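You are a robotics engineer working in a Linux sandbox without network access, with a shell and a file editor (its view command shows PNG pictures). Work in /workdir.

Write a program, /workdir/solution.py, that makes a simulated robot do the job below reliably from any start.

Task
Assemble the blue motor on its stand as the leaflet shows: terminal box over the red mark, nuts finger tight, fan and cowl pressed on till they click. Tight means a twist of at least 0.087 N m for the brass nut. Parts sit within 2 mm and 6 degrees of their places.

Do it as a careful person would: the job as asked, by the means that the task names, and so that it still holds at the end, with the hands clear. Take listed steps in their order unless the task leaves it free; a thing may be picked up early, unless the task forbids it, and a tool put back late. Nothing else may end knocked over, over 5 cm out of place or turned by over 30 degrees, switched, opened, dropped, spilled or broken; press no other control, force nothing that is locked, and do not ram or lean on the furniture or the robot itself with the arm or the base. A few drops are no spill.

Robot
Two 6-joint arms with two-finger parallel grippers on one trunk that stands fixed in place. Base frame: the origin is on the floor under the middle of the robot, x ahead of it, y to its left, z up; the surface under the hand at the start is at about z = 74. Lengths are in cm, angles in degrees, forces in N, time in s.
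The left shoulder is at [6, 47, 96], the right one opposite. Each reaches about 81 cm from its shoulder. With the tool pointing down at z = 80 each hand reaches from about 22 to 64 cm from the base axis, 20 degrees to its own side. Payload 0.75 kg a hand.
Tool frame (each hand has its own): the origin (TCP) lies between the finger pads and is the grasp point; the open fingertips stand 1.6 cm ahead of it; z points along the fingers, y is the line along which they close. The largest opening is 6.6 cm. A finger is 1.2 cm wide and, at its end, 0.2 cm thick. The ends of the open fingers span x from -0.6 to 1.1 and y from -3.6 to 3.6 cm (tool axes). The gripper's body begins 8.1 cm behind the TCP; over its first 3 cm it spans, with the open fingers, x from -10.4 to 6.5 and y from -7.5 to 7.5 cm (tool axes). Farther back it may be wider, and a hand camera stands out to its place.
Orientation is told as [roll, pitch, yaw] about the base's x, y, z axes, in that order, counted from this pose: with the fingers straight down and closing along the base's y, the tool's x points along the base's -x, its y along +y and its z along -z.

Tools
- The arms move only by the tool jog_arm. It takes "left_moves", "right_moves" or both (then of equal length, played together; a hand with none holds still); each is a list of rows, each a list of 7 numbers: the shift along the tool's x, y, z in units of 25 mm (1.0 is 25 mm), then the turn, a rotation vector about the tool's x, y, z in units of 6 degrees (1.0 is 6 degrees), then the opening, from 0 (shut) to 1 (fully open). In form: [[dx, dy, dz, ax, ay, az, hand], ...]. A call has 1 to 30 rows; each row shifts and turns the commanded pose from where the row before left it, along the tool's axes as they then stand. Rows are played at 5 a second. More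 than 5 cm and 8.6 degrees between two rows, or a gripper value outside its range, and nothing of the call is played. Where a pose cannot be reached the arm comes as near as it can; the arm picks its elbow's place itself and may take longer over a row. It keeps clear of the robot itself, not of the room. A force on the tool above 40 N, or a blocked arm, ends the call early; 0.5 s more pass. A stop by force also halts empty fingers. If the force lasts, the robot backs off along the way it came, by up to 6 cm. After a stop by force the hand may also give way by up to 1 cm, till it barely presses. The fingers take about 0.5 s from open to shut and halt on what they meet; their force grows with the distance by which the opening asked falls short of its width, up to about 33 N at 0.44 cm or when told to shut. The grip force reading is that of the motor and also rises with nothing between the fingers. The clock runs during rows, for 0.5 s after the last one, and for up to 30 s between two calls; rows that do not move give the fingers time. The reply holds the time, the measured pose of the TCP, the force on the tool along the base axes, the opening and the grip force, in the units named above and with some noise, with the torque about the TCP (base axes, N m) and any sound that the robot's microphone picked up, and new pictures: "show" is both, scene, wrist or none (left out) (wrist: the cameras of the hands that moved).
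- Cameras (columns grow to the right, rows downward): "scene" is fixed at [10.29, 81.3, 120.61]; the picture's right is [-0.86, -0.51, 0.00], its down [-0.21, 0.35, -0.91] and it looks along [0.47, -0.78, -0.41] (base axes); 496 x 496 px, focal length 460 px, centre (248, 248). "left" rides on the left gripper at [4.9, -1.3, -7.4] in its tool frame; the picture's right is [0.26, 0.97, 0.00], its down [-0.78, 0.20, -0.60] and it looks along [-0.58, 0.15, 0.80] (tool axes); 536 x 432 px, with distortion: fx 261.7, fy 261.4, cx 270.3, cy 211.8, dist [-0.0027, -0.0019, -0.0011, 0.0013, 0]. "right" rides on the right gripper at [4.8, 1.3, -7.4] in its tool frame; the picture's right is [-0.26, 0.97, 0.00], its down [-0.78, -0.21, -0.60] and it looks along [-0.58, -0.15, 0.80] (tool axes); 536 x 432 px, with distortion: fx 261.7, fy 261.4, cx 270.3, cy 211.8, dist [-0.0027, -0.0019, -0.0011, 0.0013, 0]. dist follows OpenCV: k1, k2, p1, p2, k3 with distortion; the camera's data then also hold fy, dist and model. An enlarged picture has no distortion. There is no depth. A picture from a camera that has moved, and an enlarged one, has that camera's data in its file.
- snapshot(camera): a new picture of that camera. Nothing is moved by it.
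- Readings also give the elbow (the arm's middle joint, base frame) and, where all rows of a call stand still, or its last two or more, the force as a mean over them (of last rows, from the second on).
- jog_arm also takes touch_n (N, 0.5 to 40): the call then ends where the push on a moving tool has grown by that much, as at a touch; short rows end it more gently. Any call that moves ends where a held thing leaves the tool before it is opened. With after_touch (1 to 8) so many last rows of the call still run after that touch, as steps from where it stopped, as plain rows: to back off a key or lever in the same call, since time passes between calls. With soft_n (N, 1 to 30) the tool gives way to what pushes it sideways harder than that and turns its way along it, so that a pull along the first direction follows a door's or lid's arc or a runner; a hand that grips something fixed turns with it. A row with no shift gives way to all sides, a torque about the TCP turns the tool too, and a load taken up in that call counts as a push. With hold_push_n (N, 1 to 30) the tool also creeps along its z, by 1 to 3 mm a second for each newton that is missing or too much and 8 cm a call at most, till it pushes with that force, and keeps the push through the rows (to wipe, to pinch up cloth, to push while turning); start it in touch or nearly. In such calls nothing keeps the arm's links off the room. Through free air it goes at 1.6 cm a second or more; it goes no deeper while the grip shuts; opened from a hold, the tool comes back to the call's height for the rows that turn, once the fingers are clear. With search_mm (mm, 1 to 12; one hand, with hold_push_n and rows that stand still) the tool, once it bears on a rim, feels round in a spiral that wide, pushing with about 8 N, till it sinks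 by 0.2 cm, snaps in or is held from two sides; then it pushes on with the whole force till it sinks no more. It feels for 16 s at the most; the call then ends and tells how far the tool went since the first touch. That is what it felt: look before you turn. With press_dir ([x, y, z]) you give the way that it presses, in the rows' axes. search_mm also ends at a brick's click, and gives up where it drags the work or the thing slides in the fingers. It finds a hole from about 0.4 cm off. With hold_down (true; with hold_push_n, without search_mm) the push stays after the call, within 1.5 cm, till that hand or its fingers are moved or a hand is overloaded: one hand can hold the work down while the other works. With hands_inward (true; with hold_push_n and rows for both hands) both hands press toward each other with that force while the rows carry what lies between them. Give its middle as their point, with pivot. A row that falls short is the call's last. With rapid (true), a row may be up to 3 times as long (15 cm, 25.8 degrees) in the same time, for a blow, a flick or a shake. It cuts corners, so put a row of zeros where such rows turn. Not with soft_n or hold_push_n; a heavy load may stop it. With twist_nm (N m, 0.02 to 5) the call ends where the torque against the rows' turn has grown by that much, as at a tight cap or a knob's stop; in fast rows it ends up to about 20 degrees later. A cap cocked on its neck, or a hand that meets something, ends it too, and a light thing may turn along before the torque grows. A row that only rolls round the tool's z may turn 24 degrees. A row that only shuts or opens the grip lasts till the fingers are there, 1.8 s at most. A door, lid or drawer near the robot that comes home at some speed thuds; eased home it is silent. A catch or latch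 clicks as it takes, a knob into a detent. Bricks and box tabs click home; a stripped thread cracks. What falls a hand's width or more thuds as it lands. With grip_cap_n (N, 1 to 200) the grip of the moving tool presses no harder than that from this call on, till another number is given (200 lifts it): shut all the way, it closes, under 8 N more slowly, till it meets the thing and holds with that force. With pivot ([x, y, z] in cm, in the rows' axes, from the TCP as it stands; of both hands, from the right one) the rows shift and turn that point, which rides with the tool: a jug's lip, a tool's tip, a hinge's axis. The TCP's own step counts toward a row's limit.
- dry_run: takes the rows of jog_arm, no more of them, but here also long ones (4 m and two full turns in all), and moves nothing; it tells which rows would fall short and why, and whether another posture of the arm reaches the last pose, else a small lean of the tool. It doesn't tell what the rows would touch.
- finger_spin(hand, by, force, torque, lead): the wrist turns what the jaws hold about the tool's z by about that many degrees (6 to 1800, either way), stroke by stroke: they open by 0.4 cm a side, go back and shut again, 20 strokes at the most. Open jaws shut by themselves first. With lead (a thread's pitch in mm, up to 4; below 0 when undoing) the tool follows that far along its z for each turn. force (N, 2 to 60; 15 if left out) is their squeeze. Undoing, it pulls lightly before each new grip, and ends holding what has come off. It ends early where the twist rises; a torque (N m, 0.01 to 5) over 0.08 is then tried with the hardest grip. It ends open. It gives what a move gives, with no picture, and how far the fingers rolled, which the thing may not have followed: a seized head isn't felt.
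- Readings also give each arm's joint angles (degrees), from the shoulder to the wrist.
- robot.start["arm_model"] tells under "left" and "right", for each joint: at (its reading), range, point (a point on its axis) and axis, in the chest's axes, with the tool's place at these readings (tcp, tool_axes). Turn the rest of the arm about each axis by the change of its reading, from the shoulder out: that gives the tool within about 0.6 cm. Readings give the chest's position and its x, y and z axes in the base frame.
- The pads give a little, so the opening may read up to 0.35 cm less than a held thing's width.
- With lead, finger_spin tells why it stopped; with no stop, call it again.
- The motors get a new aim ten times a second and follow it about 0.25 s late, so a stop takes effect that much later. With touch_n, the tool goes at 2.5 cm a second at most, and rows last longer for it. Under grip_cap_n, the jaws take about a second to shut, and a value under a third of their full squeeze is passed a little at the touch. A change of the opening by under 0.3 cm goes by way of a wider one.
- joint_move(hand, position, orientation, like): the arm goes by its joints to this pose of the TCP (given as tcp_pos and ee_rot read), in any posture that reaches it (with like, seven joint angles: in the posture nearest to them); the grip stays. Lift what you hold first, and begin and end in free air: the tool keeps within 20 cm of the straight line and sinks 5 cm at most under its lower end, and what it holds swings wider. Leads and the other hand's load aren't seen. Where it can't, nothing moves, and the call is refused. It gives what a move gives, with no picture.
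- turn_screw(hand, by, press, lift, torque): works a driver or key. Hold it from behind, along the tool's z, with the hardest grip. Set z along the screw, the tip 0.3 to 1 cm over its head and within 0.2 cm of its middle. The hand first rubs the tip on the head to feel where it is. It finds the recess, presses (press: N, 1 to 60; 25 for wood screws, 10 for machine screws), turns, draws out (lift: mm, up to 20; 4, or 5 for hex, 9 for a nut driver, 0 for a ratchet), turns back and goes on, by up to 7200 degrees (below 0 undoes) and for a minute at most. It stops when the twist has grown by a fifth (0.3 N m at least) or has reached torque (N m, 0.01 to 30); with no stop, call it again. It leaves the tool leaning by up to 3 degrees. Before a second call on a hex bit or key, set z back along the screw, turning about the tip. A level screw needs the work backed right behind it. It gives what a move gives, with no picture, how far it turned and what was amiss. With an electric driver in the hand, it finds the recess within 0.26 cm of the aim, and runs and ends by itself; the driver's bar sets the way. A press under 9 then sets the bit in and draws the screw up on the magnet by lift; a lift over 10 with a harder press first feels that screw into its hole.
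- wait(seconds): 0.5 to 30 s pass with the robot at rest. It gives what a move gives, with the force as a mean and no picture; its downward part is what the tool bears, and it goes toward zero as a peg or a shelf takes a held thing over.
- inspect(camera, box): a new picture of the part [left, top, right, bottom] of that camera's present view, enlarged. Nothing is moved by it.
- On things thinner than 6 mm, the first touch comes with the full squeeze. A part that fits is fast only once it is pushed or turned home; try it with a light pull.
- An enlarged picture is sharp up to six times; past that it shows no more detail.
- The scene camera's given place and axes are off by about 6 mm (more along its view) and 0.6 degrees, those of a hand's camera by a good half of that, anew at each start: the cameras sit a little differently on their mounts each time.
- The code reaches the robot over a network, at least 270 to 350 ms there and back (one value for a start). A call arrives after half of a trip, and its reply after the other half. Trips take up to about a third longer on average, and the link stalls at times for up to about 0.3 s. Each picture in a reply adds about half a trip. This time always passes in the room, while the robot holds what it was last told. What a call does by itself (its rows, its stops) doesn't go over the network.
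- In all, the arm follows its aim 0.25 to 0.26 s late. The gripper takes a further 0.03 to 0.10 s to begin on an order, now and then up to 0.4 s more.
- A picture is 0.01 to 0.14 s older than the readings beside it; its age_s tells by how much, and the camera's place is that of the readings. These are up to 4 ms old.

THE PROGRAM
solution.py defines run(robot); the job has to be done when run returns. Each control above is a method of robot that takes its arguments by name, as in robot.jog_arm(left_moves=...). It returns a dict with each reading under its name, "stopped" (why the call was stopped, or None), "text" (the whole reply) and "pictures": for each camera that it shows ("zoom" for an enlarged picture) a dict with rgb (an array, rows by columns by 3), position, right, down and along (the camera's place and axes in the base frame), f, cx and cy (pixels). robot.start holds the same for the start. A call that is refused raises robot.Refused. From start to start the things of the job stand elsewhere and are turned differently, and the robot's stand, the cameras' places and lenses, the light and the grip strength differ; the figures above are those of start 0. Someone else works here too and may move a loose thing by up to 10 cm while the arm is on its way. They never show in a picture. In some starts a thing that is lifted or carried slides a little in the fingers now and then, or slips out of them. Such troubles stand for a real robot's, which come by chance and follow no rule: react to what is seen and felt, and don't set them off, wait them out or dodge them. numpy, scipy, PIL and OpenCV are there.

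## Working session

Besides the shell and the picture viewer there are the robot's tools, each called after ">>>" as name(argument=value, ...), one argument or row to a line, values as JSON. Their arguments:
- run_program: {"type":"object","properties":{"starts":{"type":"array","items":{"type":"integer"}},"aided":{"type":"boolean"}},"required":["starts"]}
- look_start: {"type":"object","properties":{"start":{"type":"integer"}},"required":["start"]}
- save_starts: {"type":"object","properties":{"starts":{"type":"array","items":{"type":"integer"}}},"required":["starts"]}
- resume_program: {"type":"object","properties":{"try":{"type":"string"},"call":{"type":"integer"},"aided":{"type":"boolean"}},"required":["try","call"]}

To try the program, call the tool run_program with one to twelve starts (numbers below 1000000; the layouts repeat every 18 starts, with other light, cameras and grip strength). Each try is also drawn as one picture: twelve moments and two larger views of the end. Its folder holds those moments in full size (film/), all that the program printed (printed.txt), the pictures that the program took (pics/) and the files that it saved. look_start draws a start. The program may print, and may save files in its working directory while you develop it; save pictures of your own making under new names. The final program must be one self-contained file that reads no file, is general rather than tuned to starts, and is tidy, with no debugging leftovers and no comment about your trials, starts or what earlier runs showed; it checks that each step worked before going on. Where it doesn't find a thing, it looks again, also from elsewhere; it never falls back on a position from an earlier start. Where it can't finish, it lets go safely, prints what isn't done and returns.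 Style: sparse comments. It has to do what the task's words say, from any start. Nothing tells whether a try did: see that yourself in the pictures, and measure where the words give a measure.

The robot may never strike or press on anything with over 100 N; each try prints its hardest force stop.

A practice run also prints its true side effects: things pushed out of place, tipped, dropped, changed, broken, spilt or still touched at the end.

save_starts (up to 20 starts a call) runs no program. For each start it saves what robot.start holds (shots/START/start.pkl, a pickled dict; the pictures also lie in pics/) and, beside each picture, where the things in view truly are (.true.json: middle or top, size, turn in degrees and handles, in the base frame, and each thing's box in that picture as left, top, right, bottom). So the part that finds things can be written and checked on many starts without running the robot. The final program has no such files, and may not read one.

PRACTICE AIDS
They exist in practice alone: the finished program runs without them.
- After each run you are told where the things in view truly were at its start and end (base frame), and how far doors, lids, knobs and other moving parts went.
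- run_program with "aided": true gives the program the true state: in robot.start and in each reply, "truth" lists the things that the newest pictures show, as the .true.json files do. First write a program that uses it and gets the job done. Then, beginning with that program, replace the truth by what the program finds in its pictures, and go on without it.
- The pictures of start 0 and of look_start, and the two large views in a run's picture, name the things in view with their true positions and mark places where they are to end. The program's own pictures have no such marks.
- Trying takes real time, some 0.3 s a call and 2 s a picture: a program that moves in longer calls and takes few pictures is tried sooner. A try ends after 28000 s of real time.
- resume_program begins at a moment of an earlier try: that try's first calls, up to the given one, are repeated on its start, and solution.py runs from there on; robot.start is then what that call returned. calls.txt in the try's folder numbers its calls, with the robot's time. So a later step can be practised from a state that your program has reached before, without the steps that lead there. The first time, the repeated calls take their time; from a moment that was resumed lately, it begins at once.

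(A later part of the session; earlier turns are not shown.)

```bash
cd /workdir && cat src/a_geom.py src/b_parts.py src/c_vision.py
```

```text
"""Assembles the induction motor on its stand. Lengths are in cm, angles in degrees."""
import math

import cv2
import numpy as np
from scipy.linalg import block_diag
from scipy.spatial import ConvexHull
from scipy.spatial.transform import Rotation

BENCH = 74.0
UP = np.array([0.0, 0.0, 1.0])


# ---------------------------------------------------------------- frames

def norm(v):
    return float(np.linalg.norm(v))


def unit(v):
    v = np.asarray(v, float)
    return v / (np.linalg.norm(v, axis=-1, keepdims=True) + 1e-12)


def wrap(angle, period=360.0):
    return (angle + period / 2) % period - period / 2


def heading(v):
    return math.degrees(math.atan2(v[1], v[0]))


def angle_between(a, b):
    return math.degrees(math.acos(np.clip(unit(a) @ unit(b), -1, 1)))


def rot(vector):
    return cv2.Rodrigues(np.radians(np.asarray(vector, float)))[0]


def rotvec(R):
    v = np.array([R[2, 1] - R[1, 2], R[0, 2] - R[2, 0], R[1, 0] - R[0, 1]]) / 2
    cos = (np.trace(R[:3, :3]) - 1) / 2
    if cos < -0.99:
        return np.degrees(Rotation.from_matrix(R[:3, :3]).as_rotvec())
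    return unit(v) * math.degrees(math.atan2(norm(v), cos))


def rot_y(a):
    c, s = math.cos(math.radians(a)), math.sin(math.radians(a))
    return np.array([[c, 0, s], [0, 1, 0], [-s, 0, c]])


def rot_z(a):
    c, s = math.cos(math.radians(a)), math.sin(math.radians(a))
    return np.array([[c, -s, 0], [s, c, 0], [0, 0, 1]])


def swing(a, b):
    """The least rotation that takes direction a to direction b."""
    return rot(unit(np.cross(a, b)) * angle_between(a, b))


def frame(p=(0, 0, 0), R=None):
    T = np.eye(4)
    T[:3, 3] = p
    if R is not None:
        T[:3, :3] = R
    return T


def inv(T):
    return frame(-T[:3, :3].T @ T[:3, 3], T[:3, :3].T)


def carry(T, points):
    return np.asarray(points, float) @ T[:3, :3].T + T[:3, 3]


def shifted(T, d):
    return frame(T[:3, 3] + d, T[:3, :3])


def nudged(T, d):
    """T shifted by d[:3] and turned by d[3:] about its own origin, along the outer axes."""
    return frame(T[:3, 3] + d[:3], rot(d[3:]) @ T[:3, :3])


def gap_to(A, B):
    """The nudge that takes A to B."""
    return np.r_[B[:3, 3] - A[:3, 3], rotvec(B[:3, :3] @ A[:3, :3].T)]


# ---------------------------------------------------------------- shapes

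def ring(radius, z, n):
    a = (np.arange(n) + 0.5) * 2 * np.pi / n
    return np.c_[radius * np.cos(a), radius * np.sin(a), np.full(n, z)]


class Shape:
    """Turned solids and convex prisms along the local z axis, with their edges."""

    def __init__(self, spacing):
        self.spacing = spacing
        self.creases = np.zeros((0, 11))
        self.flanks = np.zeros((0, 7))
        self.skins = np.zeros((0, 6))
        self.hulls = []
        self.labels = []
        self.spots = {}

    def _crease(self, points, tangents, outward, weight, label):
        n = len(points)
        self.labels.append(label)
        rows = np.c_[points, np.broadcast_to(tangents, (n, 3)), np.broadcast_to(outward, (n, 3)),
                     np.full(n, weight), np.full(n, len(self.labels) - 1)]
        self.creases = np.r_[self.creases, rows]

    def turned(self, profile, at=(0, 0), weight=1.0):
        """The profile runs up the outside and down the inside: (radius, z[, edge weight])."""
        pts = np.array([p[:2] for p in profile], float)
        along = unit(np.diff(pts, axis=0))
        normals = np.c_[along[:, 1], -along[:, 0]]
        for i, (r, z) in enumerate(pts):
            w = weight * (profile[i][2] if len(profile[i]) > 2 else 1)
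            if r > 0 and w > 0:
                a = np.linspace(0, 2 * np.pi, max(14, int(2 * np.pi * r / self.spacing)), endpoint=False)
                out = np.c_[np.cos(a), np.sin(a), 0 * a]
                nr, nz = unit(normals[max(i - 1, 0)] + normals[min(i, len(normals) - 1)])
                self._crease(out * r + [*at, z], np.cross(UP, out), out * nr + UP * nz, w, ('ring', r, z))
        for (r0, z0), (r1, z1) in zip(pts, pts[1:]):
            self.skins = np.r_[self.skins, [[*at, r0, z0, r1, z1]]]
            n = int((z1 - z0) / self.spacing)
            if n > 0 and weight > 0:
                self.labels.append(('flank', r0, z0))
                rows = [[*at, r0 + (r1 - r0) * t, z0 + (z1 - z0) * t, (r1 - r0) / (z1 - z0), weight,
                         len(self.labels) - 1] for t in (np.arange(n) + 0.5) / n]
                self.flanks = np.r_[self.flanks, rows]
        return self

    def line(self, a, b, outward=UP, weight=1.0):
        a, b = np.array(a, float), np.array(b, float)
        n = max(2, int(norm(b - a) / self.spacing))
        t = (np.arange(n)[:, None] + 0.8) / (n + 0.6)
        side = unit(np.array(outward) * [1, 1, 0])
        self._crease(a + (b - a) * t, unit(b - a), unit(outward), weight,
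                     ('line', round(a @ side, 3), (a[2] + b[2]) / 2))
        return self

    def prism(self, corners, z0, z1, weights=(1, 1, 1)):
        """Corners run anticlockwise; the weights are those of the bottom, upright and top edges."""
        c = np.c_[np.array(corners, float), np.zeros(len(corners))]
        after = np.roll(c, -1, axis=0)
        out = unit(np.cross(after - c, UP))
        self.hulls.append(np.r_[np.c_[out, (out * c).sum(1)], [[0, 0, 1, z1], [0, 0, -1, -z0]]])
        for i, (a, b) in enumerate(zip(c, after)):
            edges = ((a + UP * z0, b + UP * z0, out[i] - 0.01 * UP), (a + UP * z0, a + UP * z1, out[i] + out[i - 1]),
                     (a + UP * z1, b + UP * z1, out[i] + UP))
            for edge, w in zip(edges, weights):
                if w > 0:
                    self.line(*edge, w)
        return self

    def box(self, x0, x1, y0, y1, z0, z1, weights=(1, 1, 1)):
        return self.prism([(x0, y0), (x1, y0), (x1, y1), (x0, y1)], z0, z1, weights)

    def hull(self, points):
        self.hulls.append(ConvexHull(points).equations * [1, 1, 1, -1])
        return self

    def paint(self, colour, radius, z, at=(0, 0)):
        """A ring of points at which the surface has this colour."""
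        self.spots[colour] = np.r_[self.spots.get(colour, np.zeros((0, 3))), ring(radius, z, 8) + [*at, 0]]
        return self

    def outline(self, eye):
        """Edge samples that the eye sees, as rows: point, tangent, outward direction, weight, edge number."""
        rows = [self.creases]
        f = self.flanks
        towards = eye[:2] - f[:, :2]
        cos = (f[:, 2] + f[:, 4] * (eye[2] - f[:, 3])) / (np.linalg.norm(towards, axis=1) + 1e-9)
        keep = np.abs(cos) < 0.9
        f, towards, cos = f[keep], towards[keep], cos[keep]
        for side in (-1, 1):
            a = np.arctan2(towards[:, 1], towards[:, 0]) + side * np.arccos(cos)
            out = np.c_[np.cos(a), np.sin(a), 0 * a]
            rows.append(np.c_[f[:, [0, 1, 3]] + out * f[:, 2:3], unit(out * f[:, 4:5] + UP), out, f[:, 5:7]])
        rows = np.concatenate(rows)
        return rows[~self.hides(rows[:, :3] + 0.02 * rows[:, 6:9] + 0.003 * UP, eye)]

    def hides(self, points, eye):
        """Which points have this shape between them and the eye."""
        d = eye - points
        d[np.abs(d) < 1e-7] = 1e-7
        x, y, r0, z0, r1, z1 = self.skins.T
        px, py, pz = points[:, 0:1] - x, points[:, 1:2] - y, points[:, 2:3] - z0
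        dx, dy, dz = d[:, 0:1], d[:, 1:2], d[:, 2:3]
        flat = np.abs(z1 - z0) < 1e-6
        t = -pz / dz
        r = np.hypot(px + t * dx, py + t * dy)
        hit = flat & (t > 0) & (t < 1) & ((r - r0) * (r - r1) < 0)
        slope = (r1 - r0) / np.where(flat, 1, z1 - z0)
        radius, rate = r0 + slope * pz, slope * dz
        a = dx * dx + dy * dy - rate * rate + 1e-12
        b = px * dx + py * dy - radius * rate
        square = b * b - a * (px * px + py * py - radius * radius)
        root = np.sqrt(np.maximum(square, 0))
        for t in ((-b - root) / a, (-b + root) / a):
            z = pz + t * dz
            hit |= (square > 0) & (t > 0) & (t < 1) & (z * (z - z1 + z0) < 0)
        hidden = hit.any(1)
        for planes in self.hulls:
            rate = d @ planes[:, :3].T + 1e-12
            t = (planes[:, 3] - points @ planes[:, :3].T) / rate
            hidden |= np.where(rate < 0, t, 0).max(1, initial=0) < np.where(rate > 0, t, 1).min(1, initial=1)
        return hidden


# ---------------------------------------------------------------- the parts

DECK = BENCH + 4.0
TRAY_TOP = BENCH + 1.0
RODS = [(3.677 * x, 3.677 * y) for x, y in ((1, 1), (-1, -1), (1, -1), (-1, 1))]
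CUP = (0, 5.85)


def stand_shape():
    """Origin in the middle of the base plate's top; x points to the red mark."""
    s = Shape(0.3).box(-7, 7, -7, 7, -4.0, -0.7, (0.2, 0.3, 0.5))
    s.box(-5.52, 5.52, -5.52, 5.52, -0.7, -0.22, (0, 0, 0.3))
    s.box(-4.7, 4.7, -4.7, 4.7, -0.3, -0.02, (0, 0, 1)).box(3.9, 4.72, -1.4, 1.4, 0, 0.02, (0, 0, 1))
    s.turned([(3.6, 0), (3.6, 0.22), (3.52, 0.3, 0), (3.35, 0.3), (3.35, 0)], weight=0.5)
    s.turned([(1.71, 0), (1.71, 0.86), (1.42, 0.87, 0), (1.35, 0.81), (1.33, 0, 0), (0.6, 0), (0, 0)])
    for x, y in RODS:
        s.turned([(0.273, 0), (0.273, 7.97, 0), (0.21, 8.05), (0, 8.05)], (x, y))
        s.turned([(0.36, -0.7, 0), (0.36, -0.63), (0, -0.63)], (6.2 * np.sign(x), 6.2 * np.sign(y)))
    return s.paint('red', 0.1, 0.06, (4.3, 0.7)).paint('red', 0.1, 0.06, (4.3, -0.7)).paint('grey', 2.6, 0.05)


def stator_shape():
    """x points to the terminal box, y to the capacitor's cup."""
    s = Shape(0.25).turned([(4.0, 0, 0.3), (4.0, 6.6), (3.64, 6.57), (3.64, 4.6, 0), (3.46, 4.6, 0), (3.46, 5.53, 0.3),
                            (3.16, 5.84, 0.5), (2.52, 5.84, 0.5), (2.22, 5.53, 0.5), (2.2, 4.7, 0), (2.1, 4.7, 0),
                            (2.1, 1.0, 0)])
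    for at in RODS:
        for z in (0, 5.7):
            s.turned([(0.74, z, 0.5), (0.74, z + 0.89), (0.43, z + 0.9, 0.5), (0.365, z + 0.83), (0.36, z, 0)], at, 1.5)
    s.turned([(1.5, 1.2, 0), (1.5, 3.48), (1.31, 3.46), (1.31, 1.4, 0), (0, 1.4)], CUP)
    s.box(3.8, 6.1, -1.96, 1.96, 1.7, 5.35, (0, 0.2, 0.2))
    return s.paint('blue', 3.82, 6.65).paint('blue', 4.05, 6.1).paint('brown', 2.8, 5.9).paint('dark', 0.8, 3.5, CUP)


def shield_shape():
    s = Shape(0.25).turned([(3.6, 0, 0), (3.6, 0.22, 0), (4.2, 0.22, 0.5), (4.2, 0.78), (3.88, 0.8, 0.3),
                            (3.88, 1.08, 0.3), (3.61, 1.15, 0.3), (3.61, 0.8, 0.3), (1.8, 0.8), (1.79, 2.06),
                            (0.58, 2.04, 2), (0.57, 1.0, 0)])
    for at in RODS:
        s.turned([(0.72, 0.22, 0.5), (0.72, 0.78), (0.44, 0.8, 0.5), (0.36, 0.71), (0.36, 0.22, 0)], at, 1.5)
    return s.paint('grey', 2.9, 0.85).paint('grey', 1.3, 2.1)


def cowl_shape():
    slots = [(r, 3.1, 0.4) for r in (3.43, 3.1, 2.79, 2.46, 2.14, 1.82)]
    s = Shape(0.25).turned([(4.2, 0.05), (4.2, 3.1), *slots, (1.49, 3.1), (1.49, 4.1), (0, 4.1)])
    return s.paint('blue', 3.8, 3.15).paint('blue', 0.9, 4.15)


def fan_shape():
    s = Shape(0.15).turned([(3.4, 0, 0.5), (3.4, 0.15), (0.9, 0.15, 0), (0.9, 2.07, 1.5), (0.48, 2.1), (0.41, 2.02),
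                            (0.41, 0, 0)])
    return s.paint('grey', 2.6, 0.2).paint('grey', 0.7, 2.15)


def rotor_shape():
    s = Shape(0.15).turned([(0, 0), (0.5, 0), (0.5, 4.65), (1.65, 4.65), (2.0, 5.1), (2.0, 7.96), (1.7, 8.37, 0.5),
                            (0.7, 8.38), (0.7, 9.68), (0.5, 9.7, 0.5), (0.5, 11.68), (0.4, 11.72, 0.5), (0.4, 13.46),
                            (0, 13.5)])
    return s.paint('dark', 2.05, 7.2).paint('dark', 2.05, 6.0).paint('grey', 1.3, 8.45)


def capacitor_shape():
    s = Shape(0.15).turned([(0, 0), (1.25, 0), (1.25, 3.58), (1.25, 4.39), (1.25, 5.05), (1.05, 5.21), (0, 5.21)])
    return s.paint('dark', 0.6, 5.26).paint('dark', 1.3, 4.0).paint('pale', 1.3, 2.2)


def bearing_shape():
    s = Shape(0.1).turned([(0.5, 0, 0.5), (1.3, 0, 0.5), (1.3, 0.79), (1.08, 0.81, 1.5), (0.71, 0.81), (0.51, 0.78),
                           (0.5, 0, 0)])
    return s.paint('red', 0.9, 0.85)


def spacer_shape():
    s = Shape(0.1).turned([(0.72, 0, 0), (1.25, 0), (1.25, 0.4), (0.8, 0.4), (0.72, 0, 0)])
    return s.paint('brass', 1.02, 0.44)


def washer_shape():
    s = Shape(0.06).turned([(0.35, 0, 0), (0.7, 0, 0.5), (0.7, 0.2), (0.35, 0.2, 0.7), (0.35, 0, 0)])
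    return s.paint('grey', 0.53, 0.24)


def nut_shape():
    """The flats face x."""
    corners = [rot_z(30 + 60 * i)[:2, 0] * 0.693 for i in range(6)]
    s = Shape(0.07).prism(corners, 0, 1.1, (0.7, 0.7, 1)).turned([(0.4, 1.1, 0), (0.315, 1.1, 1.5), (0, 1.1)])
    return s.paint('brass', 0.47, 1.14)


def block_shape():
    s = Shape(0.3).box(-3.45, 3.45, -3.45, 3.45, 0.2, 5.35, (0.5, 0.3, 0.5)).box(-4.4, 4.4, -4.4, 4.4, 0, 0.2, (0, 0, 1))
    s.turned([(1, 5.35, 0), (0.58, 5.35, 3), (0, 5.35)])
    return s.paint('dark', 0.2, 5.4).paint('brown', 2.0, 5.4)


def fingertip_shape(side):
    """One finger's end in the tool's frame, with the jaws shut."""
    tip = np.array([(-0.17, -0.02, 1.58), (0.83, -0.02, 1.58), (0.83, 0.15, 1.58), (-0.17, 0.15, 1.58)]) * [1, side, 1]
    top = np.array([(-0.97, 0.2, -0.6), (1.25, 0.2, -0.6), (1.25, 1.15, -0.6), (-0.97, 1.15, -0.6)]) * [1, side, 1]
    s = Shape(0.1).hull(np.r_[tip, top])
    for i in range(4):
        s.line(tip[i], top[i], np.sign(tip[i] - tip.mean(0)))
        s.line(tip[i], tip[i - 1], unit(tip[i] + tip[i - 1] - 2 * tip.mean(0)) + UP)
    return s


FINGERTIPS = {side: fingertip_shape(side) for side in (-1, 1)}
# Sections of a finger: z, x from, x to, y from, y to.
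FINGER = np.array([(1.58, -0.17, 0.83, 0, 0.17), (-0.6, -0.97, 1.25, 0.2, 1.15), (-3.2, -1.9, 1.85, 0.4, 2.0),
                   (-4.0, -2.2, 2.6, 0.45, 2.15), (-5.6, -2.4, 2.6, 0.45, 2.15), (-7.3, -1.9, 1.9, 0.45, 2.3)])
FINGER_POINTS = np.array([(x0 + (x1 - x0) * t, y, z) for a, b in zip(FINGER, FINGER[1:])
                          for z, x0, x1, y0, y1 in np.linspace(a, b, int((a[0] - b[0]) / 0.5), endpoint=False)
                          for t in np.linspace(0, 1, int(2.5 + (x1 - x0) / 0.8)) for y in (y0, y1)])
# Boxes round the gripper's body and cameras: least and greatest x, y, z.
BODY = np.array([[(-3.7, -7.6, -12), (3.7, 7.6, -7.3)], [(3.5, -2.3, -11), (6.6, 2.3, -6.2)],
                 [(-11.9, -2.5, -16), (-3, 2.5, -8.6)], [(-4, -4, -24), (4, 4, -12)]])
BODY_CORNERS = np.array([(box[i, 0], box[j, 1], box[k, 2]) for box in BODY for i, j, k in np.ndindex(2, 2, 2)])


class Kind:
    """A sort of part. Its bulk is a list of upright cylinders: x, y, radius, z from, z to."""

    def __init__(self, name, shape, bulk, period=0, levels=(BENCH,), lying=None, weight=0.0):
        self.name, self.shape, self.period, self.levels, self.lying = name, shape, period, levels, lying
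        self.bulk, self.weight = np.array(bulk, float), weight
        self.radius = float(max(np.hypot(x, y) + r for x, y, r, _, _ in bulk))
        self.height = float(self.bulk[:, 4].max())
        self.span = math.hypot(self.radius, self.height / 2)
        self.cloud = np.concatenate([ring(r, z, int(5 + 4 * r)) + [x, y, 0] for x, y, r, z0, z1 in bulk
                                     for z in np.linspace(z0, z1, int(2 + (z1 - z0) / 2))])


SMALL_LEVELS = (TRAY_TOP, BENCH)
STAND = Kind('stand', stand_shape(), [(0, 0, 1.72, 0, 0.87), (0, 0, 7.3, -4, 0), *[(x, y, 0.28, 0, 8.05) for x, y in RODS],
                                      *[(1.25 * x, 1.25 * y, 3.2, -4, -0.5) for x, y in RODS]], 360, (DECK,))
STATOR = Kind('stator', stator_shape(), [(0, 0, 4.15, 0, 6.6), (*CUP, 1.5, 1.2, 3.5), (5.1, 1, 1.15, 1.7, 5.35),
                                         (5.1, -1, 1.15, 1.7, 5.35), *[(x, y, 0.75, 0, 6.6) for x, y in RODS]], 360)
SHIELD = Kind('end shield', shield_shape(), [(0, 0, 4.2, 0, 0.8), (0, 0, 1.8, 0, 2.1),
                                             *[(x, y, 0.72, 0.2, 0.8) for x, y in RODS]], 90)
COWL = Kind('cowl', cowl_shape(), [(0, 0, 4.2, 0, 3.1), (0, 0, 1.5, 3.1, 4.1)])
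FAN = Kind('fan', fan_shape(), [(0, 0, 3.4, 0, 1.15), (0, 0, 0.9, 0, 2.1)])
ROTOR = Kind('rotor', rotor_shape(), [(0, 0, 0.5, 0, 13.5), (0, 0, 2.0, 4.7, 8.35)], 0, (BENCH, BENCH + 0.7), 2.0)
CAPACITOR = Kind('capacitor', capacitor_shape(), [(0, 0, 1.25, 0, 5.2)], lying=1.25)
BEARING = Kind('bearing', bearing_shape(), [(0, 0, 1.3, 0, 0.8)], levels=SMALL_LEVELS)
SPACER = Kind('spacer ring', spacer_shape(), [(0, 0, 1.25, 0, 0.4)], levels=(TRAY_TOP + 0.7, *SMALL_LEVELS))
WASHER = Kind('washer', washer_shape(), [(0, 0, 0.7, 0, 0.2)], levels=(TRAY_TOP + 0.9, *SMALL_LEVELS))
NUT = Kind('nut', nut_shape(), [(0, 0, 0.69, 0, 1.1)], 60, SMALL_LEVELS, lying=0.6)
BLOCK = Kind('wooden block', block_shape(), [(0, 0, 5.8, 0, 0.2), *[(x / 2, y / 2, 2.3, 0, 5.35) for x, y in RODS]], 90)
NEEDED = {STATOR: 1, COWL: 1, SHIELD: 1, FAN: 1, ROTOR: 1, CAPACITOR: 1, BLOCK: 1, BEARING: 2, SPACER: 1, NUT: 4, WASHER: 4}


def spread(xy, z, tilt, turn):
    return np.diag(np.square([xy, xy, z, tilt, tilt, turn]))


class Thing:
    """A part and its pose, told relative to what carries it: 'bench', 'stand', 'left' or 'right'."""

    def __init__(self, kind, anchor, local, doubt=None, shape=None):
        self.kind, self.anchor, self.local, self.doubt = kind, anchor, local, doubt
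        self.shape = shape or kind.shape
        self.match = self.seen = self.tint = 0.0


# ---------------------------------------------------------------- pictures

class View:
    """One picture, with the best known pose of its camera."""

    def __init__(self, picture):
        self.f, self.centre = picture['f'], np.array([picture['cx'], picture['cy']])
        self.rgb = np.ascontiguousarray(picture['rgb'])
        if 'dist' in picture:
            ideal = np.array([[self.f, 0, self.centre[0]], [0, self.f, self.centre[1]], [0, 0, 1]])
            lens = ideal.copy()
            lens[1, 1] = picture['fy']
            maps = cv2.initUndistortRectifyMap(lens, np.array(picture['dist'], float), None, ideal,
                                               self.rgb.shape[1::-1], cv2.CV_32FC1)
            self.rgb = cv2.remap(self.rgb, *maps, cv2.INTER_CUBIC, borderMode=cv2.BORDER_REPLICATE)
        u, _, vt = np.linalg.svd(np.array([picture['right'], picture['down'], picture['along']], float).T)
        self.read = frame(picture['position'], u @ vt)
        self.pose = self.read
        self.size = np.array(self.rgb.shape[1::-1])
        self.free = np.ones(self.rgb.shape[:2], np.uint8)
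        self.cache = {}
        tone = cv2.GaussianBlur(np.log(self.rgb.astype(np.float32) + 30), (0, 0), 0.9)
        self.gx = cv2.Sobel(tone, cv2.CV_32F, 1, 0, scale=0.125)
        self.gy = cv2.Sobel(tone, cv2.CV_32F, 0, 1, scale=0.125)
        self.grain = max(0.005, float(np.median(np.sqrt((self.gx[::3, ::3] ** 2 + self.gy[::3, ::3] ** 2).sum(2)))))

    def lens(self):
        return self.f, self.centre, self.size, self.read

    def pixels(self, local):
        return self.centre + self.f * local[..., :2] / np.maximum(local[..., 2:], 0.3)

    def project(self, points):
        return self.pixels(carry(inv(self.pose), points))

    def shows(self, uv, margin=3):
        inside = ((uv > margin) & (uv < self.size - 1 - margin)).all(-1)
        at = np.clip(np.rint(uv).astype(int), 0, self.size - 1)
        return inside & (self.free[at[..., 1], at[..., 0]] > 0)

    def normals(self, local, tangents):
        t = tangents[:, :2] - local[:, :2] / local[:, 2:] * tangents[:, 2:]
        return unit(np.c_[-t[:, 1], t[:, 0]])

    def edges_across(self, uv, normals, reach):
        """Places and strengths of the edges met along each normal."""
        steps = np.arange(-reach - 1, reach + 2)
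        at = (uv[:, None] + normals[:, None] * steps[:, None]).astype(np.float32)
        gx, gy = (cv2.remap(g, at, None, cv2.INTER_LINEAR) for g in (self.gx, self.gy))
        nx, ny = normals[:, 0, None, None], normals[:, 1, None, None]
        across = np.sqrt(((gx * nx + gy * ny) ** 2).sum(2))
        along = np.sqrt(((gy * nx - gx * ny) ** 2).sum(2))[:, 1:-1]
        before, here, after = across[:, :-2], across[:, 1:-1], across[:, 2:]
        peak = (here >= before) & (here > after) & (here > 2 * along) & (here > 1.8 * self.grain)
        peak &= cv2.remap(self.free, at, None, cv2.INTER_NEAREST)[:, 1:-1] > 0
        offset = steps[1:-1] + peak * 0.5 * (before - after) / (before - 2 * here + after - 1e-9)
        return offset, peak * here ** 2 / (here ** 2 + (5 * self.grain) ** 2)

    def field(self, blur):
        """Edge directions as doubled angles, so that they can be blurred and summed."""
        blur = round(1.4 ** round(math.log(max(blur, 0.7), 1.4)), 1)
        if blur not in self.cache:
            xx, yy, xy = (self.gx ** 2).sum(2), (self.gy ** 2).sum(2), (self.gx * self.gy).sum(2)
            scale = self.free / (xx + yy + (4 * self.grain) ** 2)
            self.cache[blur] = cv2.GaussianBlur(np.dstack([(xx - yy) * scale, 2 * xy * scale]), (0, 0), blur)
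        return self.cache[blur]

    def colour(self, name):
        if name not in self.cache:
            r, g, b = cv2.split(np.log(cv2.GaussianBlur(self.rgb, (0, 0), 0.7).astype(np.float32) + 6))
            light = g - np.median(g[self.free > 0])
            tests = {'grey': lambda: np.minimum(np.minimum(0.4 - r + b, 0.25 + r - b), light + 0.9),
                     'pale': lambda: np.minimum(np.minimum(0.52 - r + b, 0.25 + r - b), light + 0.7),
                     'blue': lambda: b - r - 0.25,
                     'red': lambda: np.minimum(r - g - 0.35, r - 2 * g + b - 0.15),
                     'brass': lambda: np.minimum(g - b - 0.55, 3 * g - 2 * r - b - 0.1),
                     'brown': lambda: r - b - 0.3,
                     'dark': lambda: -0.3 - light}
            self.cache[name] = np.clip(0.5 + tests[name]() / 0.16, 0, 1).astype(np.float32)
        return self.cache[name]

    def edges_of(self, shape, M, blockers=()):
        """The outline that the picture should show of a shape at M in the camera's frame."""
        rows = shape.outline(inv(M)[:3, 3])
        local = carry(M, rows[:, :3])
        keep = self.shows(self.pixels(local))
        lifted = carry(M, rows[:, :3] + 0.03 * rows[:, 6:9] + 0.03 * UP)
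        for other, N in blockers:
            keep[keep] = ~other.hides(carry(inv(N), lifted[keep]), inv(N)[:3, 3])
        return rows[keep], rows[keep, 9].sum() / (rows[:, 9].sum() + 1e-9)

    def tint(self, shape, M, shifts=np.zeros((1, 3))):
        """How well the colours agree, for each shift of the shape."""
        worst, counted = np.ones(len(shifts)), np.zeros(len(shifts))
        for name, spots in shape.spots.items():
            spots = spots[~shape.hides(spots, inv(M)[:3, 3])]
            if len(spots):
                uv = self.pixels(carry(M, spots) + shifts[:, None]).astype(np.float32)
                shown = self.shows(uv)
                hits = cv2.remap(self.colour(name), uv, None, cv2.INTER_LINEAR) * shown
                worst = np.minimum(worst, (hits.sum(1) + 0.3) / (shown.sum(1) + 0.5))
                counted += shown.sum(1)
        return worst * (counted >= 4)

    def likeness(self, rows, M, shifts, blur):
        """How well the edges agree, for each shift of the outline."""
        rows = rows[::len(rows) // 160 + 1]
        local = carry(M, rows[:, :3])
        nx, ny = self.normals(local, rows[:, 3:6] @ M[:3, :3].T).T
        pattern = np.c_[nx * nx - ny * ny, 2 * nx * ny] * rows[:, 9:10] / rows[:, 9].sum()
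        uv = self.pixels(local.astype(np.float32) + shifts[:, None].astype(np.float32)).astype(np.float32)
        return cv2.remap(self.field(blur), uv, None, cv2.INTER_LINEAR).reshape(len(shifts), -1) @ pattern.ravel()

    def candidates(self, shape, rests, centre, radius, step, count):
        """The likeliest poses of a shape that lies in one of the given ways near centre."""
        into = inv(self.pose)
        tile = min(2 * radius, 8.0)
        line = np.arange(-tile / 2 + step / 2, tile / 2, step)
        grid = np.array([(x, y, 0) for x in line for y in line])
        shifts = grid @ into[:3, :3].T
        n = math.ceil(2 * radius / tile)
        found = []
        for i, j in np.ndindex(n, n):
            middle = np.r_[centre[:2] + (np.array([i, j]) - (n - 1) / 2) * tile, 0]
            for rest in rests:
                M = into @ shifted(rest, middle)
                if M[2, 3] < 5 or (np.abs(self.pixels(M[:3, 3]) - self.size / 2) >
                                   self.size / 2 + (tile + 4) * self.f / M[2, 3]).any():
                    continue
                tint = self.tint(shape, M, shifts)
                keep = np.flatnonzero(tint > 0.45)
                if len(keep):
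                    blur = max(0.7, 0.5 * step * self.f / M[2, 3])
                    score = self.likeness(shape.outline(inv(M)[:3, 3]), M, shifts[keep], blur) * tint[keep]
                    score *= math.hypot(1, blur / 2)
                    found += [(score[k], shifted(rest, middle + grid[keep[k]])) for k in np.argsort(-score)[:25]]
        best = []
        for _, T in sorted(found, key=lambda f: -f[0]):
            if all(norm(T[:3, 3] - B[:3, 3]) > 3 * step or np.trace(T[:3, :3].T @ B[:3, :3]) < 2 for B in best):
                best.append(T)
                if len(best) == count:
                    break
        return best
```

```bash
cd /workdir && cat src/d_arm.py src/e_world.py src/f_move.py
```

```text
# ---------------------------------------------------------------- the arms

POINT_DOWN = np.diag([-1.0, 1.0, -1.0])
ELBOW = np.array([5.955, 0, 30.0])
FOREARM, WRIST, WIDEST = 30.0, 19.975, 6.6
TIP = np.array([0.3, 0, 1.4])
JOINT_LOW = np.array([-120, -80, 10, -110, 12, -166])
JOINT_HIGH = np.array([120, 66.5, 165, 110, 122, 166])


class Trouble(Exception):
    """A step did not work out."""


def attitude(yaw, lean):
    """Fingers down, their tips swung forward by lean about the line along which they close."""
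    return rot_z(yaw) @ rot_y(-lean) @ POINT_DOWN


class Hand:
    """Kinematics, readings and motion of one arm. Poses are true ones unless they are called read or aim."""

    def __init__(self, robot, name, errors):
        self.robot, self.name, self.errors = robot, name, errors
        self.side = 1 if name == 'right' else -1
        self.shoulder = np.array([6, -47 * self.side, 96.0])
        self.take(robot.start)
        self.mount = inv(self.forward(self.q)) @ View(robot.start['pictures'][name]).read
        self.aim, self.aim_known = self.forward(self.q), False
        self.opening, self.way = 1.0, np.zeros(6)
        self.load = None
        self.heard = ''

    def forward(self, q):
        upper = rot_z(self.side * q[0]) @ rot_y(q[1])
        fore = upper @ rot_y(q[2])
        R = fore @ rot_z(self.side * q[3]) @ rot_y(q[4]) @ rot_z(self.side * q[5])
        return frame(self.shoulder + upper @ ELBOW + fore[:, 2] * FOREARM + R[:, 2] * WRIST, R)

    def stretch(self, T):
        return norm(T[:3, 3] - WRIST * T[:3, 2] - self.shoulder)

    def inverse(self, T):
        w = T[:3, 3] - WRIST * T[:3, 2] - self.shoulder
        a, crook = norm(ELBOW), angle_between(ELBOW, UP)
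        d = min(norm(w), a + FOREARM - 0.01)
        bend = math.degrees(math.acos((d * d - a * a - FOREARM ** 2) / (2 * a * FOREARM))) + crook
        lift = math.degrees(math.acos(w[2] / norm(w)) - math.acos((d * d + a * a - FOREARM ** 2) / (2 * a * d))) - crook
        M = (rot_z(heading(w)) @ rot_y(lift + bend)).T @ T[:3, :3]
        return np.array([self.side * heading(w), lift, bend, self.side * heading(M[:, 2]),
                         math.degrees(math.acos(np.clip(M[2, 2], -1, 1))), self.side * heading([-M[2, 0], M[2, 1]])])

    def reaches(self, T, stretch=59.6):
        if self.stretch(T) > stretch or T[0, 3] < 21:
            return False
        q = self.inverse(T)
        return bool((q > JOINT_LOW).all() and (q < JOINT_HIGH).all())

    def leaned_to_reach(self, T):
        """T, with the tool leaned away from the shoulder as far as reaching it needs."""
        axis = unit(np.cross(T[:3, 3] - self.shoulder, UP))
        for lean in range(0, 70):
            for way in (1, -1):
                leaned = nudged(T, np.r_[0, 0, 0, axis * lean * way])
                if self.reaches(leaned, 60.0):
                    return leaned
        return None

    def jacobian(self, q):
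        T = self.forward(q)
        return np.array([gap_to(T, self.forward(q + d)) for d in np.eye(6) * 0.01]).T * 100

    def joints_at(self, read, q):
        """Sharpens the coarsely told joint angles with the finely told pose."""
        weights = np.array([150, 150, 150, 30, 30, 30])[:, None]
        J = self.jacobian(q) * weights
        return q + np.linalg.solve(J.T @ J + np.eye(6) * 100, J.T @ (gap_to(self.forward(q), read) * weights[:, 0]))

    def take(self, reply):
        key = self.name + '_'
        R = Rotation.from_euler('xyz', reply[key + 'ee_rot'], degrees=True).as_matrix() @ POINT_DOWN
        self.q = self.joints_at(frame(reply[key + 'tcp_pos'], R), np.delete(reply[key + 'joint angles'], 2))
        self.gap = reply[key + 'finger_gap']
        self.force = np.array(reply.get(key + 'mean force', reply[key + 'force']))
        self.torque = np.array(reply[key + 'wrist_torque'])

    def play_of(self, q, errors=None):
        """True less read joint angles: fixed offsets, sag under the arm's weight, and what was last seen on top."""
        e = self.errors if errors is None else errors
        upper, fore, tool = np.sin(np.radians([q[1] + 11, q[1] + q[2], q[1] + q[2] + q[4]]))
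        return e[:6] + e[15:21] + [0, e[12] * (upper + 0.7 * fore - 1.3), e[13] * (fore - 1), 0, e[14] * tool, 0]

    def tool(self, q=None, errors=None):
        q = self.q if q is None else q
        return self.forward(q + self.play_of(q, errors))

    def eye(self, errors=None):
        """The camera in the tool's frame."""
        return nudged(self.mount, (self.errors if errors is None else errors)[6:12])

    def joints_for(self, T):
        q = self.inverse(T)
        return q - self.play_of(q)

    def send(self, aims, openings=None, **options):
        """Plays the aims as rows and tells why the arm stopped early, if it did."""
        rows, ends, at = [], [], self.aim
        for aim, opening in zip(aims, openings or [self.opening] * len(aims)):
            move, start = gap_to(at, aim), at
            n = max(1, math.ceil(norm(move[:3]) / 4.5), math.ceil(norm(move[3:]) / 8.2))
            for i in range(1, n + 1):
                end = nudged(start, move * i / n)
                step = inv(at) @ end
                rows.append([*map(float, step[:3, 3] / 2.5), *map(float, rotvec(step) / 6), float(opening)])
                ends.append(end)
                at = end
        for first in range(0, len(rows), 30):
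            batch = rows[first:first + 30]
            reply = self.robot.jog_arm(**{self.name + '_moves': batch}, **options)
            self.take(reply)
            self.heard += reply['text']
            self.aim, self.opening = ends[first + len(batch) - 1], batch[-1][6]
            why = reply['stopped'] or next((key for key in reply if 'out of reach' in key), None)
            if why:
                self.aim, self.aim_known = self.forward(self.q), False
                return why
        return None

    def resync(self):
        """Makes the commanded pose a known one again; only for free air."""
        if not self.aim_known:
            read = self.forward(self.q)
            angles = Rotation.from_matrix(read[:3, :3] @ POINT_DOWN).as_euler('xyz', degrees=True)
            try:
                self.take(self.robot.joint_move(hand=self.name, position=read[:3, 3].tolist(),
                                                orientation=angles.tolist(), like=np.insert(self.q, 2, 0).tolist()))
                self.aim, self.aim_known = read, True
            except self.robot.Refused:
                pass

    def lead(self, q, way):
        """How far the aims have to run ahead of joints that turn this way, against sag and friction."""
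        weight = self.load.kind.weight if self.load else 0
        sag = np.array([0, 0.75 + 0.01 * q[1] + weight, 0.45 + 0.7 * weight, 0, 0.15, 0])
        return way * np.array([0.09, 0.5 + 0.01 * q[1], 0.45, 0.15, 0.2, 0.2]) - sag

    def follow(self, poses, **options):
        aims, last = [], self.q
        for T in poses:
            q = self.joints_for(T)
            self.way = np.where(np.abs(q - last) > 0.05, np.sign(q - last), self.way)
            aims.append(self.forward(q + self.lead(q, self.way)))
            last = q
        return self.send(aims + aims[-1:], **options)

    def line_to(self, T, step=0.5, **options):
        start = self.tool()
        way = gap_to(start, T)
        n = int(max(norm(way[:3]) / step, norm(way[3:]) / 3)) + 1
        return self.follow([nudged(start, way * i / n) for i in range(1, n + 1)], **options)

    def fine_step(self, point, shift, turn=0.0):
        """Joint steps that shift a point of the tool and turn it about the vertical, without the sticky waist and shoulder."""
        J = self.jacobian(self.q + self.play_of(self.q))
        J[:3] += np.radians(np.cross(J[3:].T, self.tool()[:3, :3] @ point)).T
        return np.r_[0, 0, np.linalg.solve(J[[0, 1, 2, 5], 2:], np.r_[shift, turn])]

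    def nudge(self, point, shift, turn=0.0, **options):
        step, aim = self.fine_step(point, shift, turn), self.inverse(self.aim)
        way = np.where(np.abs(step) > 0.05, np.sign(step), self.way) * [0, 0, 1, 1, 1, 1]
        aim += KICK * (self.lead(self.q, way) - self.lead(self.q, self.way))
        if self.way[:2].any():
            aim[:2] = (self.q + self.lead(self.q, way))[:2]
        self.way = way
        n = int(norm(shift) / 0.1) + 1
        return self.send([self.forward(aim + step * min(1, i / n) + np.eye(6)[5] * WIG * ((n + 1 - i) % 2)) for i in range(1, n + 2)], **options)

    def settle(self, T, point, within, height=0.15, tries=10):
        """Servos on the readings till the point of the tool is where it is at T."""
        for _ in range(tries):
            off = gap_to(self.tool() @ frame(point), T @ frame(point))
            log('   off', rot_z(-heading(T[:3, 3] - self.shoulder)) @ off[:3], off[3:].round(1))
            if norm(off[:2]) < within and abs(off[2]) < height and abs(off[5]) < 0.5:
                return True
            if self.nudge(point, GAIN * off[:3] * [1, 1, abs(off[2]) > 0.7 * height], off[5] * (abs(off[5]) > 0.3)):
                break
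        return False

    def set_gap(self, gap, **options):
        self.send([self.aim] * 3, [float(np.clip(gap / WIDEST, 0, 1))] * 3, **options)


# ---------------------------------------------------------------- what is where

# Unknowns of an arm: joint offsets, camera mount, sag, and play that differs from pose to pose.
PLAY_DOUBT = np.array([0.04, 0.05, 0.07, 0.1, 0.1, 0.1])
ARM_DOUBT = np.r_[1, 0.7, 0.7, 3, 1.5, 3, [0.35] * 3, [0.35] * 3, 0.25, 0.25, 0.4, PLAY_DOUBT]
SLOT = {'left': slice(0, 21), 'right': slice(21, 42), 'scene': slice(42, 48), 'stand': slice(48, 54)}


class World:
    """Estimates the errors of arms and cameras together with the poses of the things that they see."""

    def __init__(self, robot):
        self.robot = robot
        self.x = np.zeros(54)
        self.cov = np.diag(np.r_[ARM_DOUBT, ARM_DOUBT, [0.7] * 3, [0.6] * 3, 3, 3, 0.03, 0.01, 0.01, 4] ** 2)
        self.hands = {name: Hand(robot, name, self.x[SLOT[name]]) for name in ('left', 'right')}
        self.stand_guess = np.eye(4)
        self.stand = Thing(STAND, 'stand', np.eye(4))
        self.things, self.trays, self.bench = [], [], None
        self.lenses = {name: View(picture).lens() for name, picture in robot.start['pictures'].items()}

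    def anchor(self, name, x=None, joints=None):
        x = self.x if x is None else x
        if name == 'bench':
            return np.eye(4)
        if name == 'stand':
            return nudged(self.stand_guess, x[SLOT[name]])
        return self.hands[name].tool(joints and joints[name], x[SLOT[name]])

    def pose(self, thing):
        return self.anchor(thing.anchor) @ thing.local

    def camera(self, view, x=None):
        x = self.x if x is None else x
        if view.name == 'scene':
            return nudged(view.read, x[SLOT['scene']])
        return self.anchor(view.name, x, view.joints) @ self.hands[view.name].eye(x[SLOT[view.name]])

    def motor(self):
        return [self.stand] + [t for t in self.things if t.anchor == 'stand']

    def fingers(self, hand):
        return [Thing(None, hand.name, frame([0, side * hand.gap / 2, 0]), spread(0.01, 0.01, 0.1, 0.1), shape)
                for side, shape in FINGERTIPS.items()]

    def forget_play(self, hand, scale=1.0):
        at = np.arange(54)[SLOT[hand.name]][15:]
        self.x[at] = self.cov[at] = self.cov[:, at] = 0
        self.cov[at, at] = (PLAY_DOUBT * scale) ** 2

    def view(self, name, picture):
        view = View(picture)
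        view.name, view.joints = name, {n: hand.q for n, hand in self.hands.items()}
        if name in self.hands:
            hand = self.hands[name]
            hand.q = view.joints[name] = hand.joints_at(view.read @ inv(hand.mount), hand.q)
            for side in (-1, 1):
                corners = np.array([[(x, side * (y + hand.gap / 2), z) for x in (x0, x1) for y in (y0, y1)]
                                    for z, x0, x1, y0, y1 in FINGER])
                uv = view.pixels(carry(inv(hand.eye()), corners))
                for a, b in zip(uv, uv[1:]):
                    cv2.fillConvexPoly(view.free, cv2.convexHull(np.r_[a, b].astype(np.int32)), 0)
            view.free = cv2.erode(view.free, np.ones((2 * int(1.5 + view.f / 250) + 1,) * 2, np.uint8))
        view.pose = self.camera(view)
        return view

    def look(self, name, point=None, radius=None):
        """A new picture, enlarged round a point if one is given."""
        if point is None:
            return self.view(name, self.robot.snapshot(camera=name)['pictures'][name])
        f, centre, size, pose = self.lenses[name]
        if name in self.hands:
            pose = self.hands[name].tool() @ self.hands[name].eye()
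        local = carry(inv(pose), point)
        scale = f / max(local[2], 1)
        half = size * np.clip(radius * scale / size[1], 1 / 12, 0.49)
        middle = np.clip(centre + local[:2] * scale, half, size - half)
        box = [int(round(v)) for v in (*(middle - half), *(middle + half))]
        return self.view(name, self.robot.inspect(camera=name, box=box)['pictures']['zoom'])

    def fit(self, view, things, learn=True, search=0.0, start=None):
        """Draws the things' edges onto those of the picture and leaves on each how well it then matches.

        The first thing is sought up to `search` cm away. Returns a function that makes the outcome the new belief.
        """
        loose = [t for t in things if t.doubt is not None]
        slots = {t: slice(54 + 6 * i, 60 + 6 * i) for i, t in enumerate(loose)}
        cov = block_diag(self.cov if learn else np.eye(54) * 1e-10, *[t.doubt + np.eye(6) * 1e-10 for t in loose])
        prior = np.linalg.inv(cov)
        d = np.zeros(len(cov))
        if start is not None:
            d[:54] = start

        def anchors(x):
            into = inv(self.camera(view, x))
            return {name: into @ self.anchor(name, x, view.joints) for name in {t.anchor for t in things}}

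        def poses():
            at = anchors(self.x + d[:54])
            return [at[t.anchor] @ (nudged(t.local, d[slots[t]]) if t in slots else t.local) for t in things]

        base = anchors(self.x)
        drift = {name: np.zeros((6, len(d))) for name in base}
        for name in ({view.name} | set(base)) & set(SLOT) if learn else ():
            for i in range(54)[SLOT[name]]:
                for key, moved in anchors(self.x + 0.01 * np.eye(54)[i]).items():
                    drift[key][:, i] = gap_to(np.eye(4), moved @ inv(base[key])) * 100
        levers = []
        for t, M in zip(things, poses()):
            lever = drift[t.anchor].copy()
            if t in slots:
                R = base[t.anchor][:3, :3]
                lever[:, slots[t]] = np.block([[R, np.radians(np.cross(M[:3, 3], R.T)).T], [0 * R, R]])
            levers.append(lever)

        def outlines():
            placed = list(zip(things, poses()))
            return [view.edges_of(t.shape, M, [(o.shape, N) for o, N in placed if o is not t and o.kind])
                    for t, M in placed]

        seen = outlines()
        if search and len(seen[0][0]) > 10:
            M, rows = poses()[0], seen[0][0]
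            middle = carry(M, rows[:, :3].mean(0))
            grid = np.array([(x, y, 0) for x in range(-15, 16) for y in range(-15, 16)]) * search / 15
            score = view.likeness(rows, M, grid, max(1.5, search / 15 * view.f / middle[2]))
            shift = grid[np.argmax(score * (1 - 0.1 * (grid ** 2).sum(1) / search ** 2))]
            across = np.c_[np.eye(2), -middle[:2] / middle[2]]
            J = np.c_[across, np.radians(np.cross(middle, across))] @ levers[0]
            d += cov @ J.T @ np.linalg.solve(J @ cov @ J.T + 1e-6 * np.eye(2), shift[:2])
        for turn, width in enumerate((5, 5, 4, 3, 3, 2, 2, 1.5, 1.2, 1.2)):
            if turn == 5 or (search and turn == 0):
                seen = outlines()
            H, b = prior.copy(), -prior @ d
            for t, M, lever, (rows, share) in zip(things, poses(), levers, seen):
                t.match, t.seen = 0.0, share
                if len(rows) < 8:
                    continue
                local = carry(M, rows[:, :3])
                normals = view.normals(local, rows[:, 3:6] @ M[:3, :3].T)
                scale = view.f / local[:, 2]
                sigma = np.hypot(width, 0.008 * width * scale)
                offsets, strength = view.edges_across(view.pixels(local), normals, int(2.3 * sigma.mean()) + 1)
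                pull = strength * np.exp(-0.5 * (offsets / sigma[:, None]) ** 2)
                total = pull.sum(1) + 1e-9
                weight = rows[:, 9] * total / (total + 0.25) / (3 * sigma ** 2)
                g = np.c_[normals, -(normals * local[:, :2]).sum(1) / local[:, 2]] * scale[:, None]
                J = np.c_[g, np.radians(np.cross(local, g))]
                H += lever.T @ (J.T @ (J * weight[:, None])) @ lever
                b += lever.T @ (J.T @ (weight * (pull * offsets).sum(1) / total))
                t.match = float(np.average(np.minimum(2 * pull.max(1), 1), weights=rows[:, 9]))
            d += np.linalg.solve(H, b)
        for t, M in zip(things, poses()):
            t.tint = float(view.tint(t.shape, M)[0])

        def accept():
            after = np.linalg.inv(H)
            if learn:
                self.x += d[:54]
                self.cov = (after[:54, :54] + after[:54, :54].T) / 2
                view.pose = self.camera(view)
            for thing, slot in slots.items():
                thing.local, thing.doubt = nudged(thing.local, d[slot]), after[slot, slot]
        return accept

    def detect(self, view, kind, centre, radius, count=1, fallen=False, least=0.6):
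        """Things of this kind that lie near centre, the best matching first."""
        turns = np.arange(0, kind.period, 25 / kind.radius ** 0.7 if kind is not NUT else 15) if kind.period else [0]
        if fallen and kind.lying:
            lying = frame(-rot_y(90)[:, 2] * kind.height / 2, rot_y(90))
            rests = [frame(UP * (z + kind.lying), rot_z(a)) @ lying for z in kind.levels
                     for a in np.arange(0, 360, 16 / kind.span ** 0.5)]
        else:
            rests = [frame(UP * z, rot_z(a)) for z in kind.levels[:None if fallen else 1] for a in turns]
        step = float(np.clip(0.16 * kind.span ** 0.6, 0.15, 0.4))
        found = []
        for T in view.candidates(kind.shape, rests, np.asarray(centre), radius, step, 2 * count + 3):
            thing = Thing(kind, 'bench', T, spread(0.5, 0.12, 0.3, 8))
            self.fit(view, [thing], learn=False)()
            if thing.match > least and thing.tint > 0.5 and thing.seen > 0.5:
                found.append(thing)
        best = []
        for thing in sorted(found, key=lambda t: -t.match):
            if all(norm(self.middle(thing) - self.middle(other)) > 1.3 * kind.radius for other in best):
                best.append(thing)
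        return best[:count]

    def middle(self, thing):
        return carry(self.pose(thing), UP * thing.kind.height / 2)


# ---------------------------------------------------------------- getting about

OVERHEAD = BENCH + 16.5


def distance_to_cylinders(points, cylinders):
    x, y, radius, z0, z1 = cylinders.T
    out = np.hypot(points[:, 0:1] - x, points[:, 1:2] - y) - radius
    over = np.maximum(points[:, 2:3] - z1, z0 - points[:, 2:3])
    return np.where((out > 0) & (over > 0), np.hypot(out, over), np.maximum(out, over))


class Mover(World):
    """Moves the hands between places without meeting anything."""

    def lowest(self, hand, T):
        points = [FINGER_POINTS[:8] + [0, 3.3, 0], FINGER_POINTS[:8] - [0, 3.5, 0], BODY_CORNERS]
        if hand.load:
            points.append(carry(hand.load.local, hand.load.kind.cloud))
        return carry(T, np.concatenate(points))[:, 2].min()

    def climb(self, hand, T, level):
        """Poses from T straight up, till all of the hand and its load is above the level."""
        poses, lift = [T], 0
        while self.lowest(hand, poses[-1]) < level:
            lift += min(1 + lift / 2, 3, level + 0.2 - self.lowest(hand, poses[-1]))
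            poses.append(hand.leaned_to_reach(shifted(T, UP * lift)))
            if poses[-1] is None:
                raise Trouble(f'the {hand.name} arm cannot rise there')
        return poses

    def travel(self, hand, goal):
        """Up, across and down again; a short way is taken at the height of its ends."""
        start = hand.tool()
        way = gap_to(start, goal)
        near = norm(way[:2]) < 2.5 and norm(way[3:]) < 8
        level = max(self.lowest(hand, start), self.lowest(hand, goal)) - 0.3 if near else OVERHEAD
        for extra in (0, 2, 4, 6):
            up, down = self.climb(hand, start, level + extra), self.climb(hand, goal, level + extra)
            a, b = hand.inverse(up[-1]), hand.inverse(down[-1])
            steps = int(np.abs((b - a) / [3, 4, 5, 7, 7, 7]).max()) + 2
            across = [hand.forward(q) for q in np.linspace(a, b, steps)[1:-1]]
            if all(self.lowest(hand, T) > level - 0.7 for T in across):
                break
        if not hand.aim_known:
            hand.follow(up)
            hand.resync()
            up = []
        why = hand.follow(up[1:] + across + down[::-1])
        self.forget_play(hand)
        if why:
            raise Trouble(f'the {hand.name} arm stopped: {why}')

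    def park(self, hand):
        spot = frame(hand.shoulder + [27, 6 * hand.side, 5], attitude(13 * hand.side, 0))
        if norm(hand.tool()[:3, 3] - spot[:3, 3]) > 3:
            self.travel(hand, spot)

    def use(self, hand):
        for other in self.hands.values():
            if other is not hand:
                self.park(other)
        return hand

    def nearest_hand(self, point):
        return min(self.hands.values(), key=lambda hand: norm(hand.shoulder[:2] - point[:2]))

    def face(self, hand, point, distance=24.0, lean=0.0, turn=0.0, roll=0.0):
        """Goes to where the hand's camera looks at a point from above everything else."""
        eye, yaw = hand.eye(), heading(point - hand.shoulder)
        for more in range(0, 60, 4):
            R = rot_z(yaw) @ rot_y(-more) @ attitude(turn, lean) @ rot([roll, 0, 0])
            T = frame(point - R @ carry(eye, [0, -0.25 * distance, 0.97 * distance]), R)
            T = shifted(T, [max(0, 24 - T[0, 3]), 0, max(0, OVERHEAD + 0.3 - self.lowest(hand, T))])
            if hand.reaches(T):
                return self.travel(self.use(hand), T)
        raise Trouble(f'the {hand.name} arm cannot look there')
```

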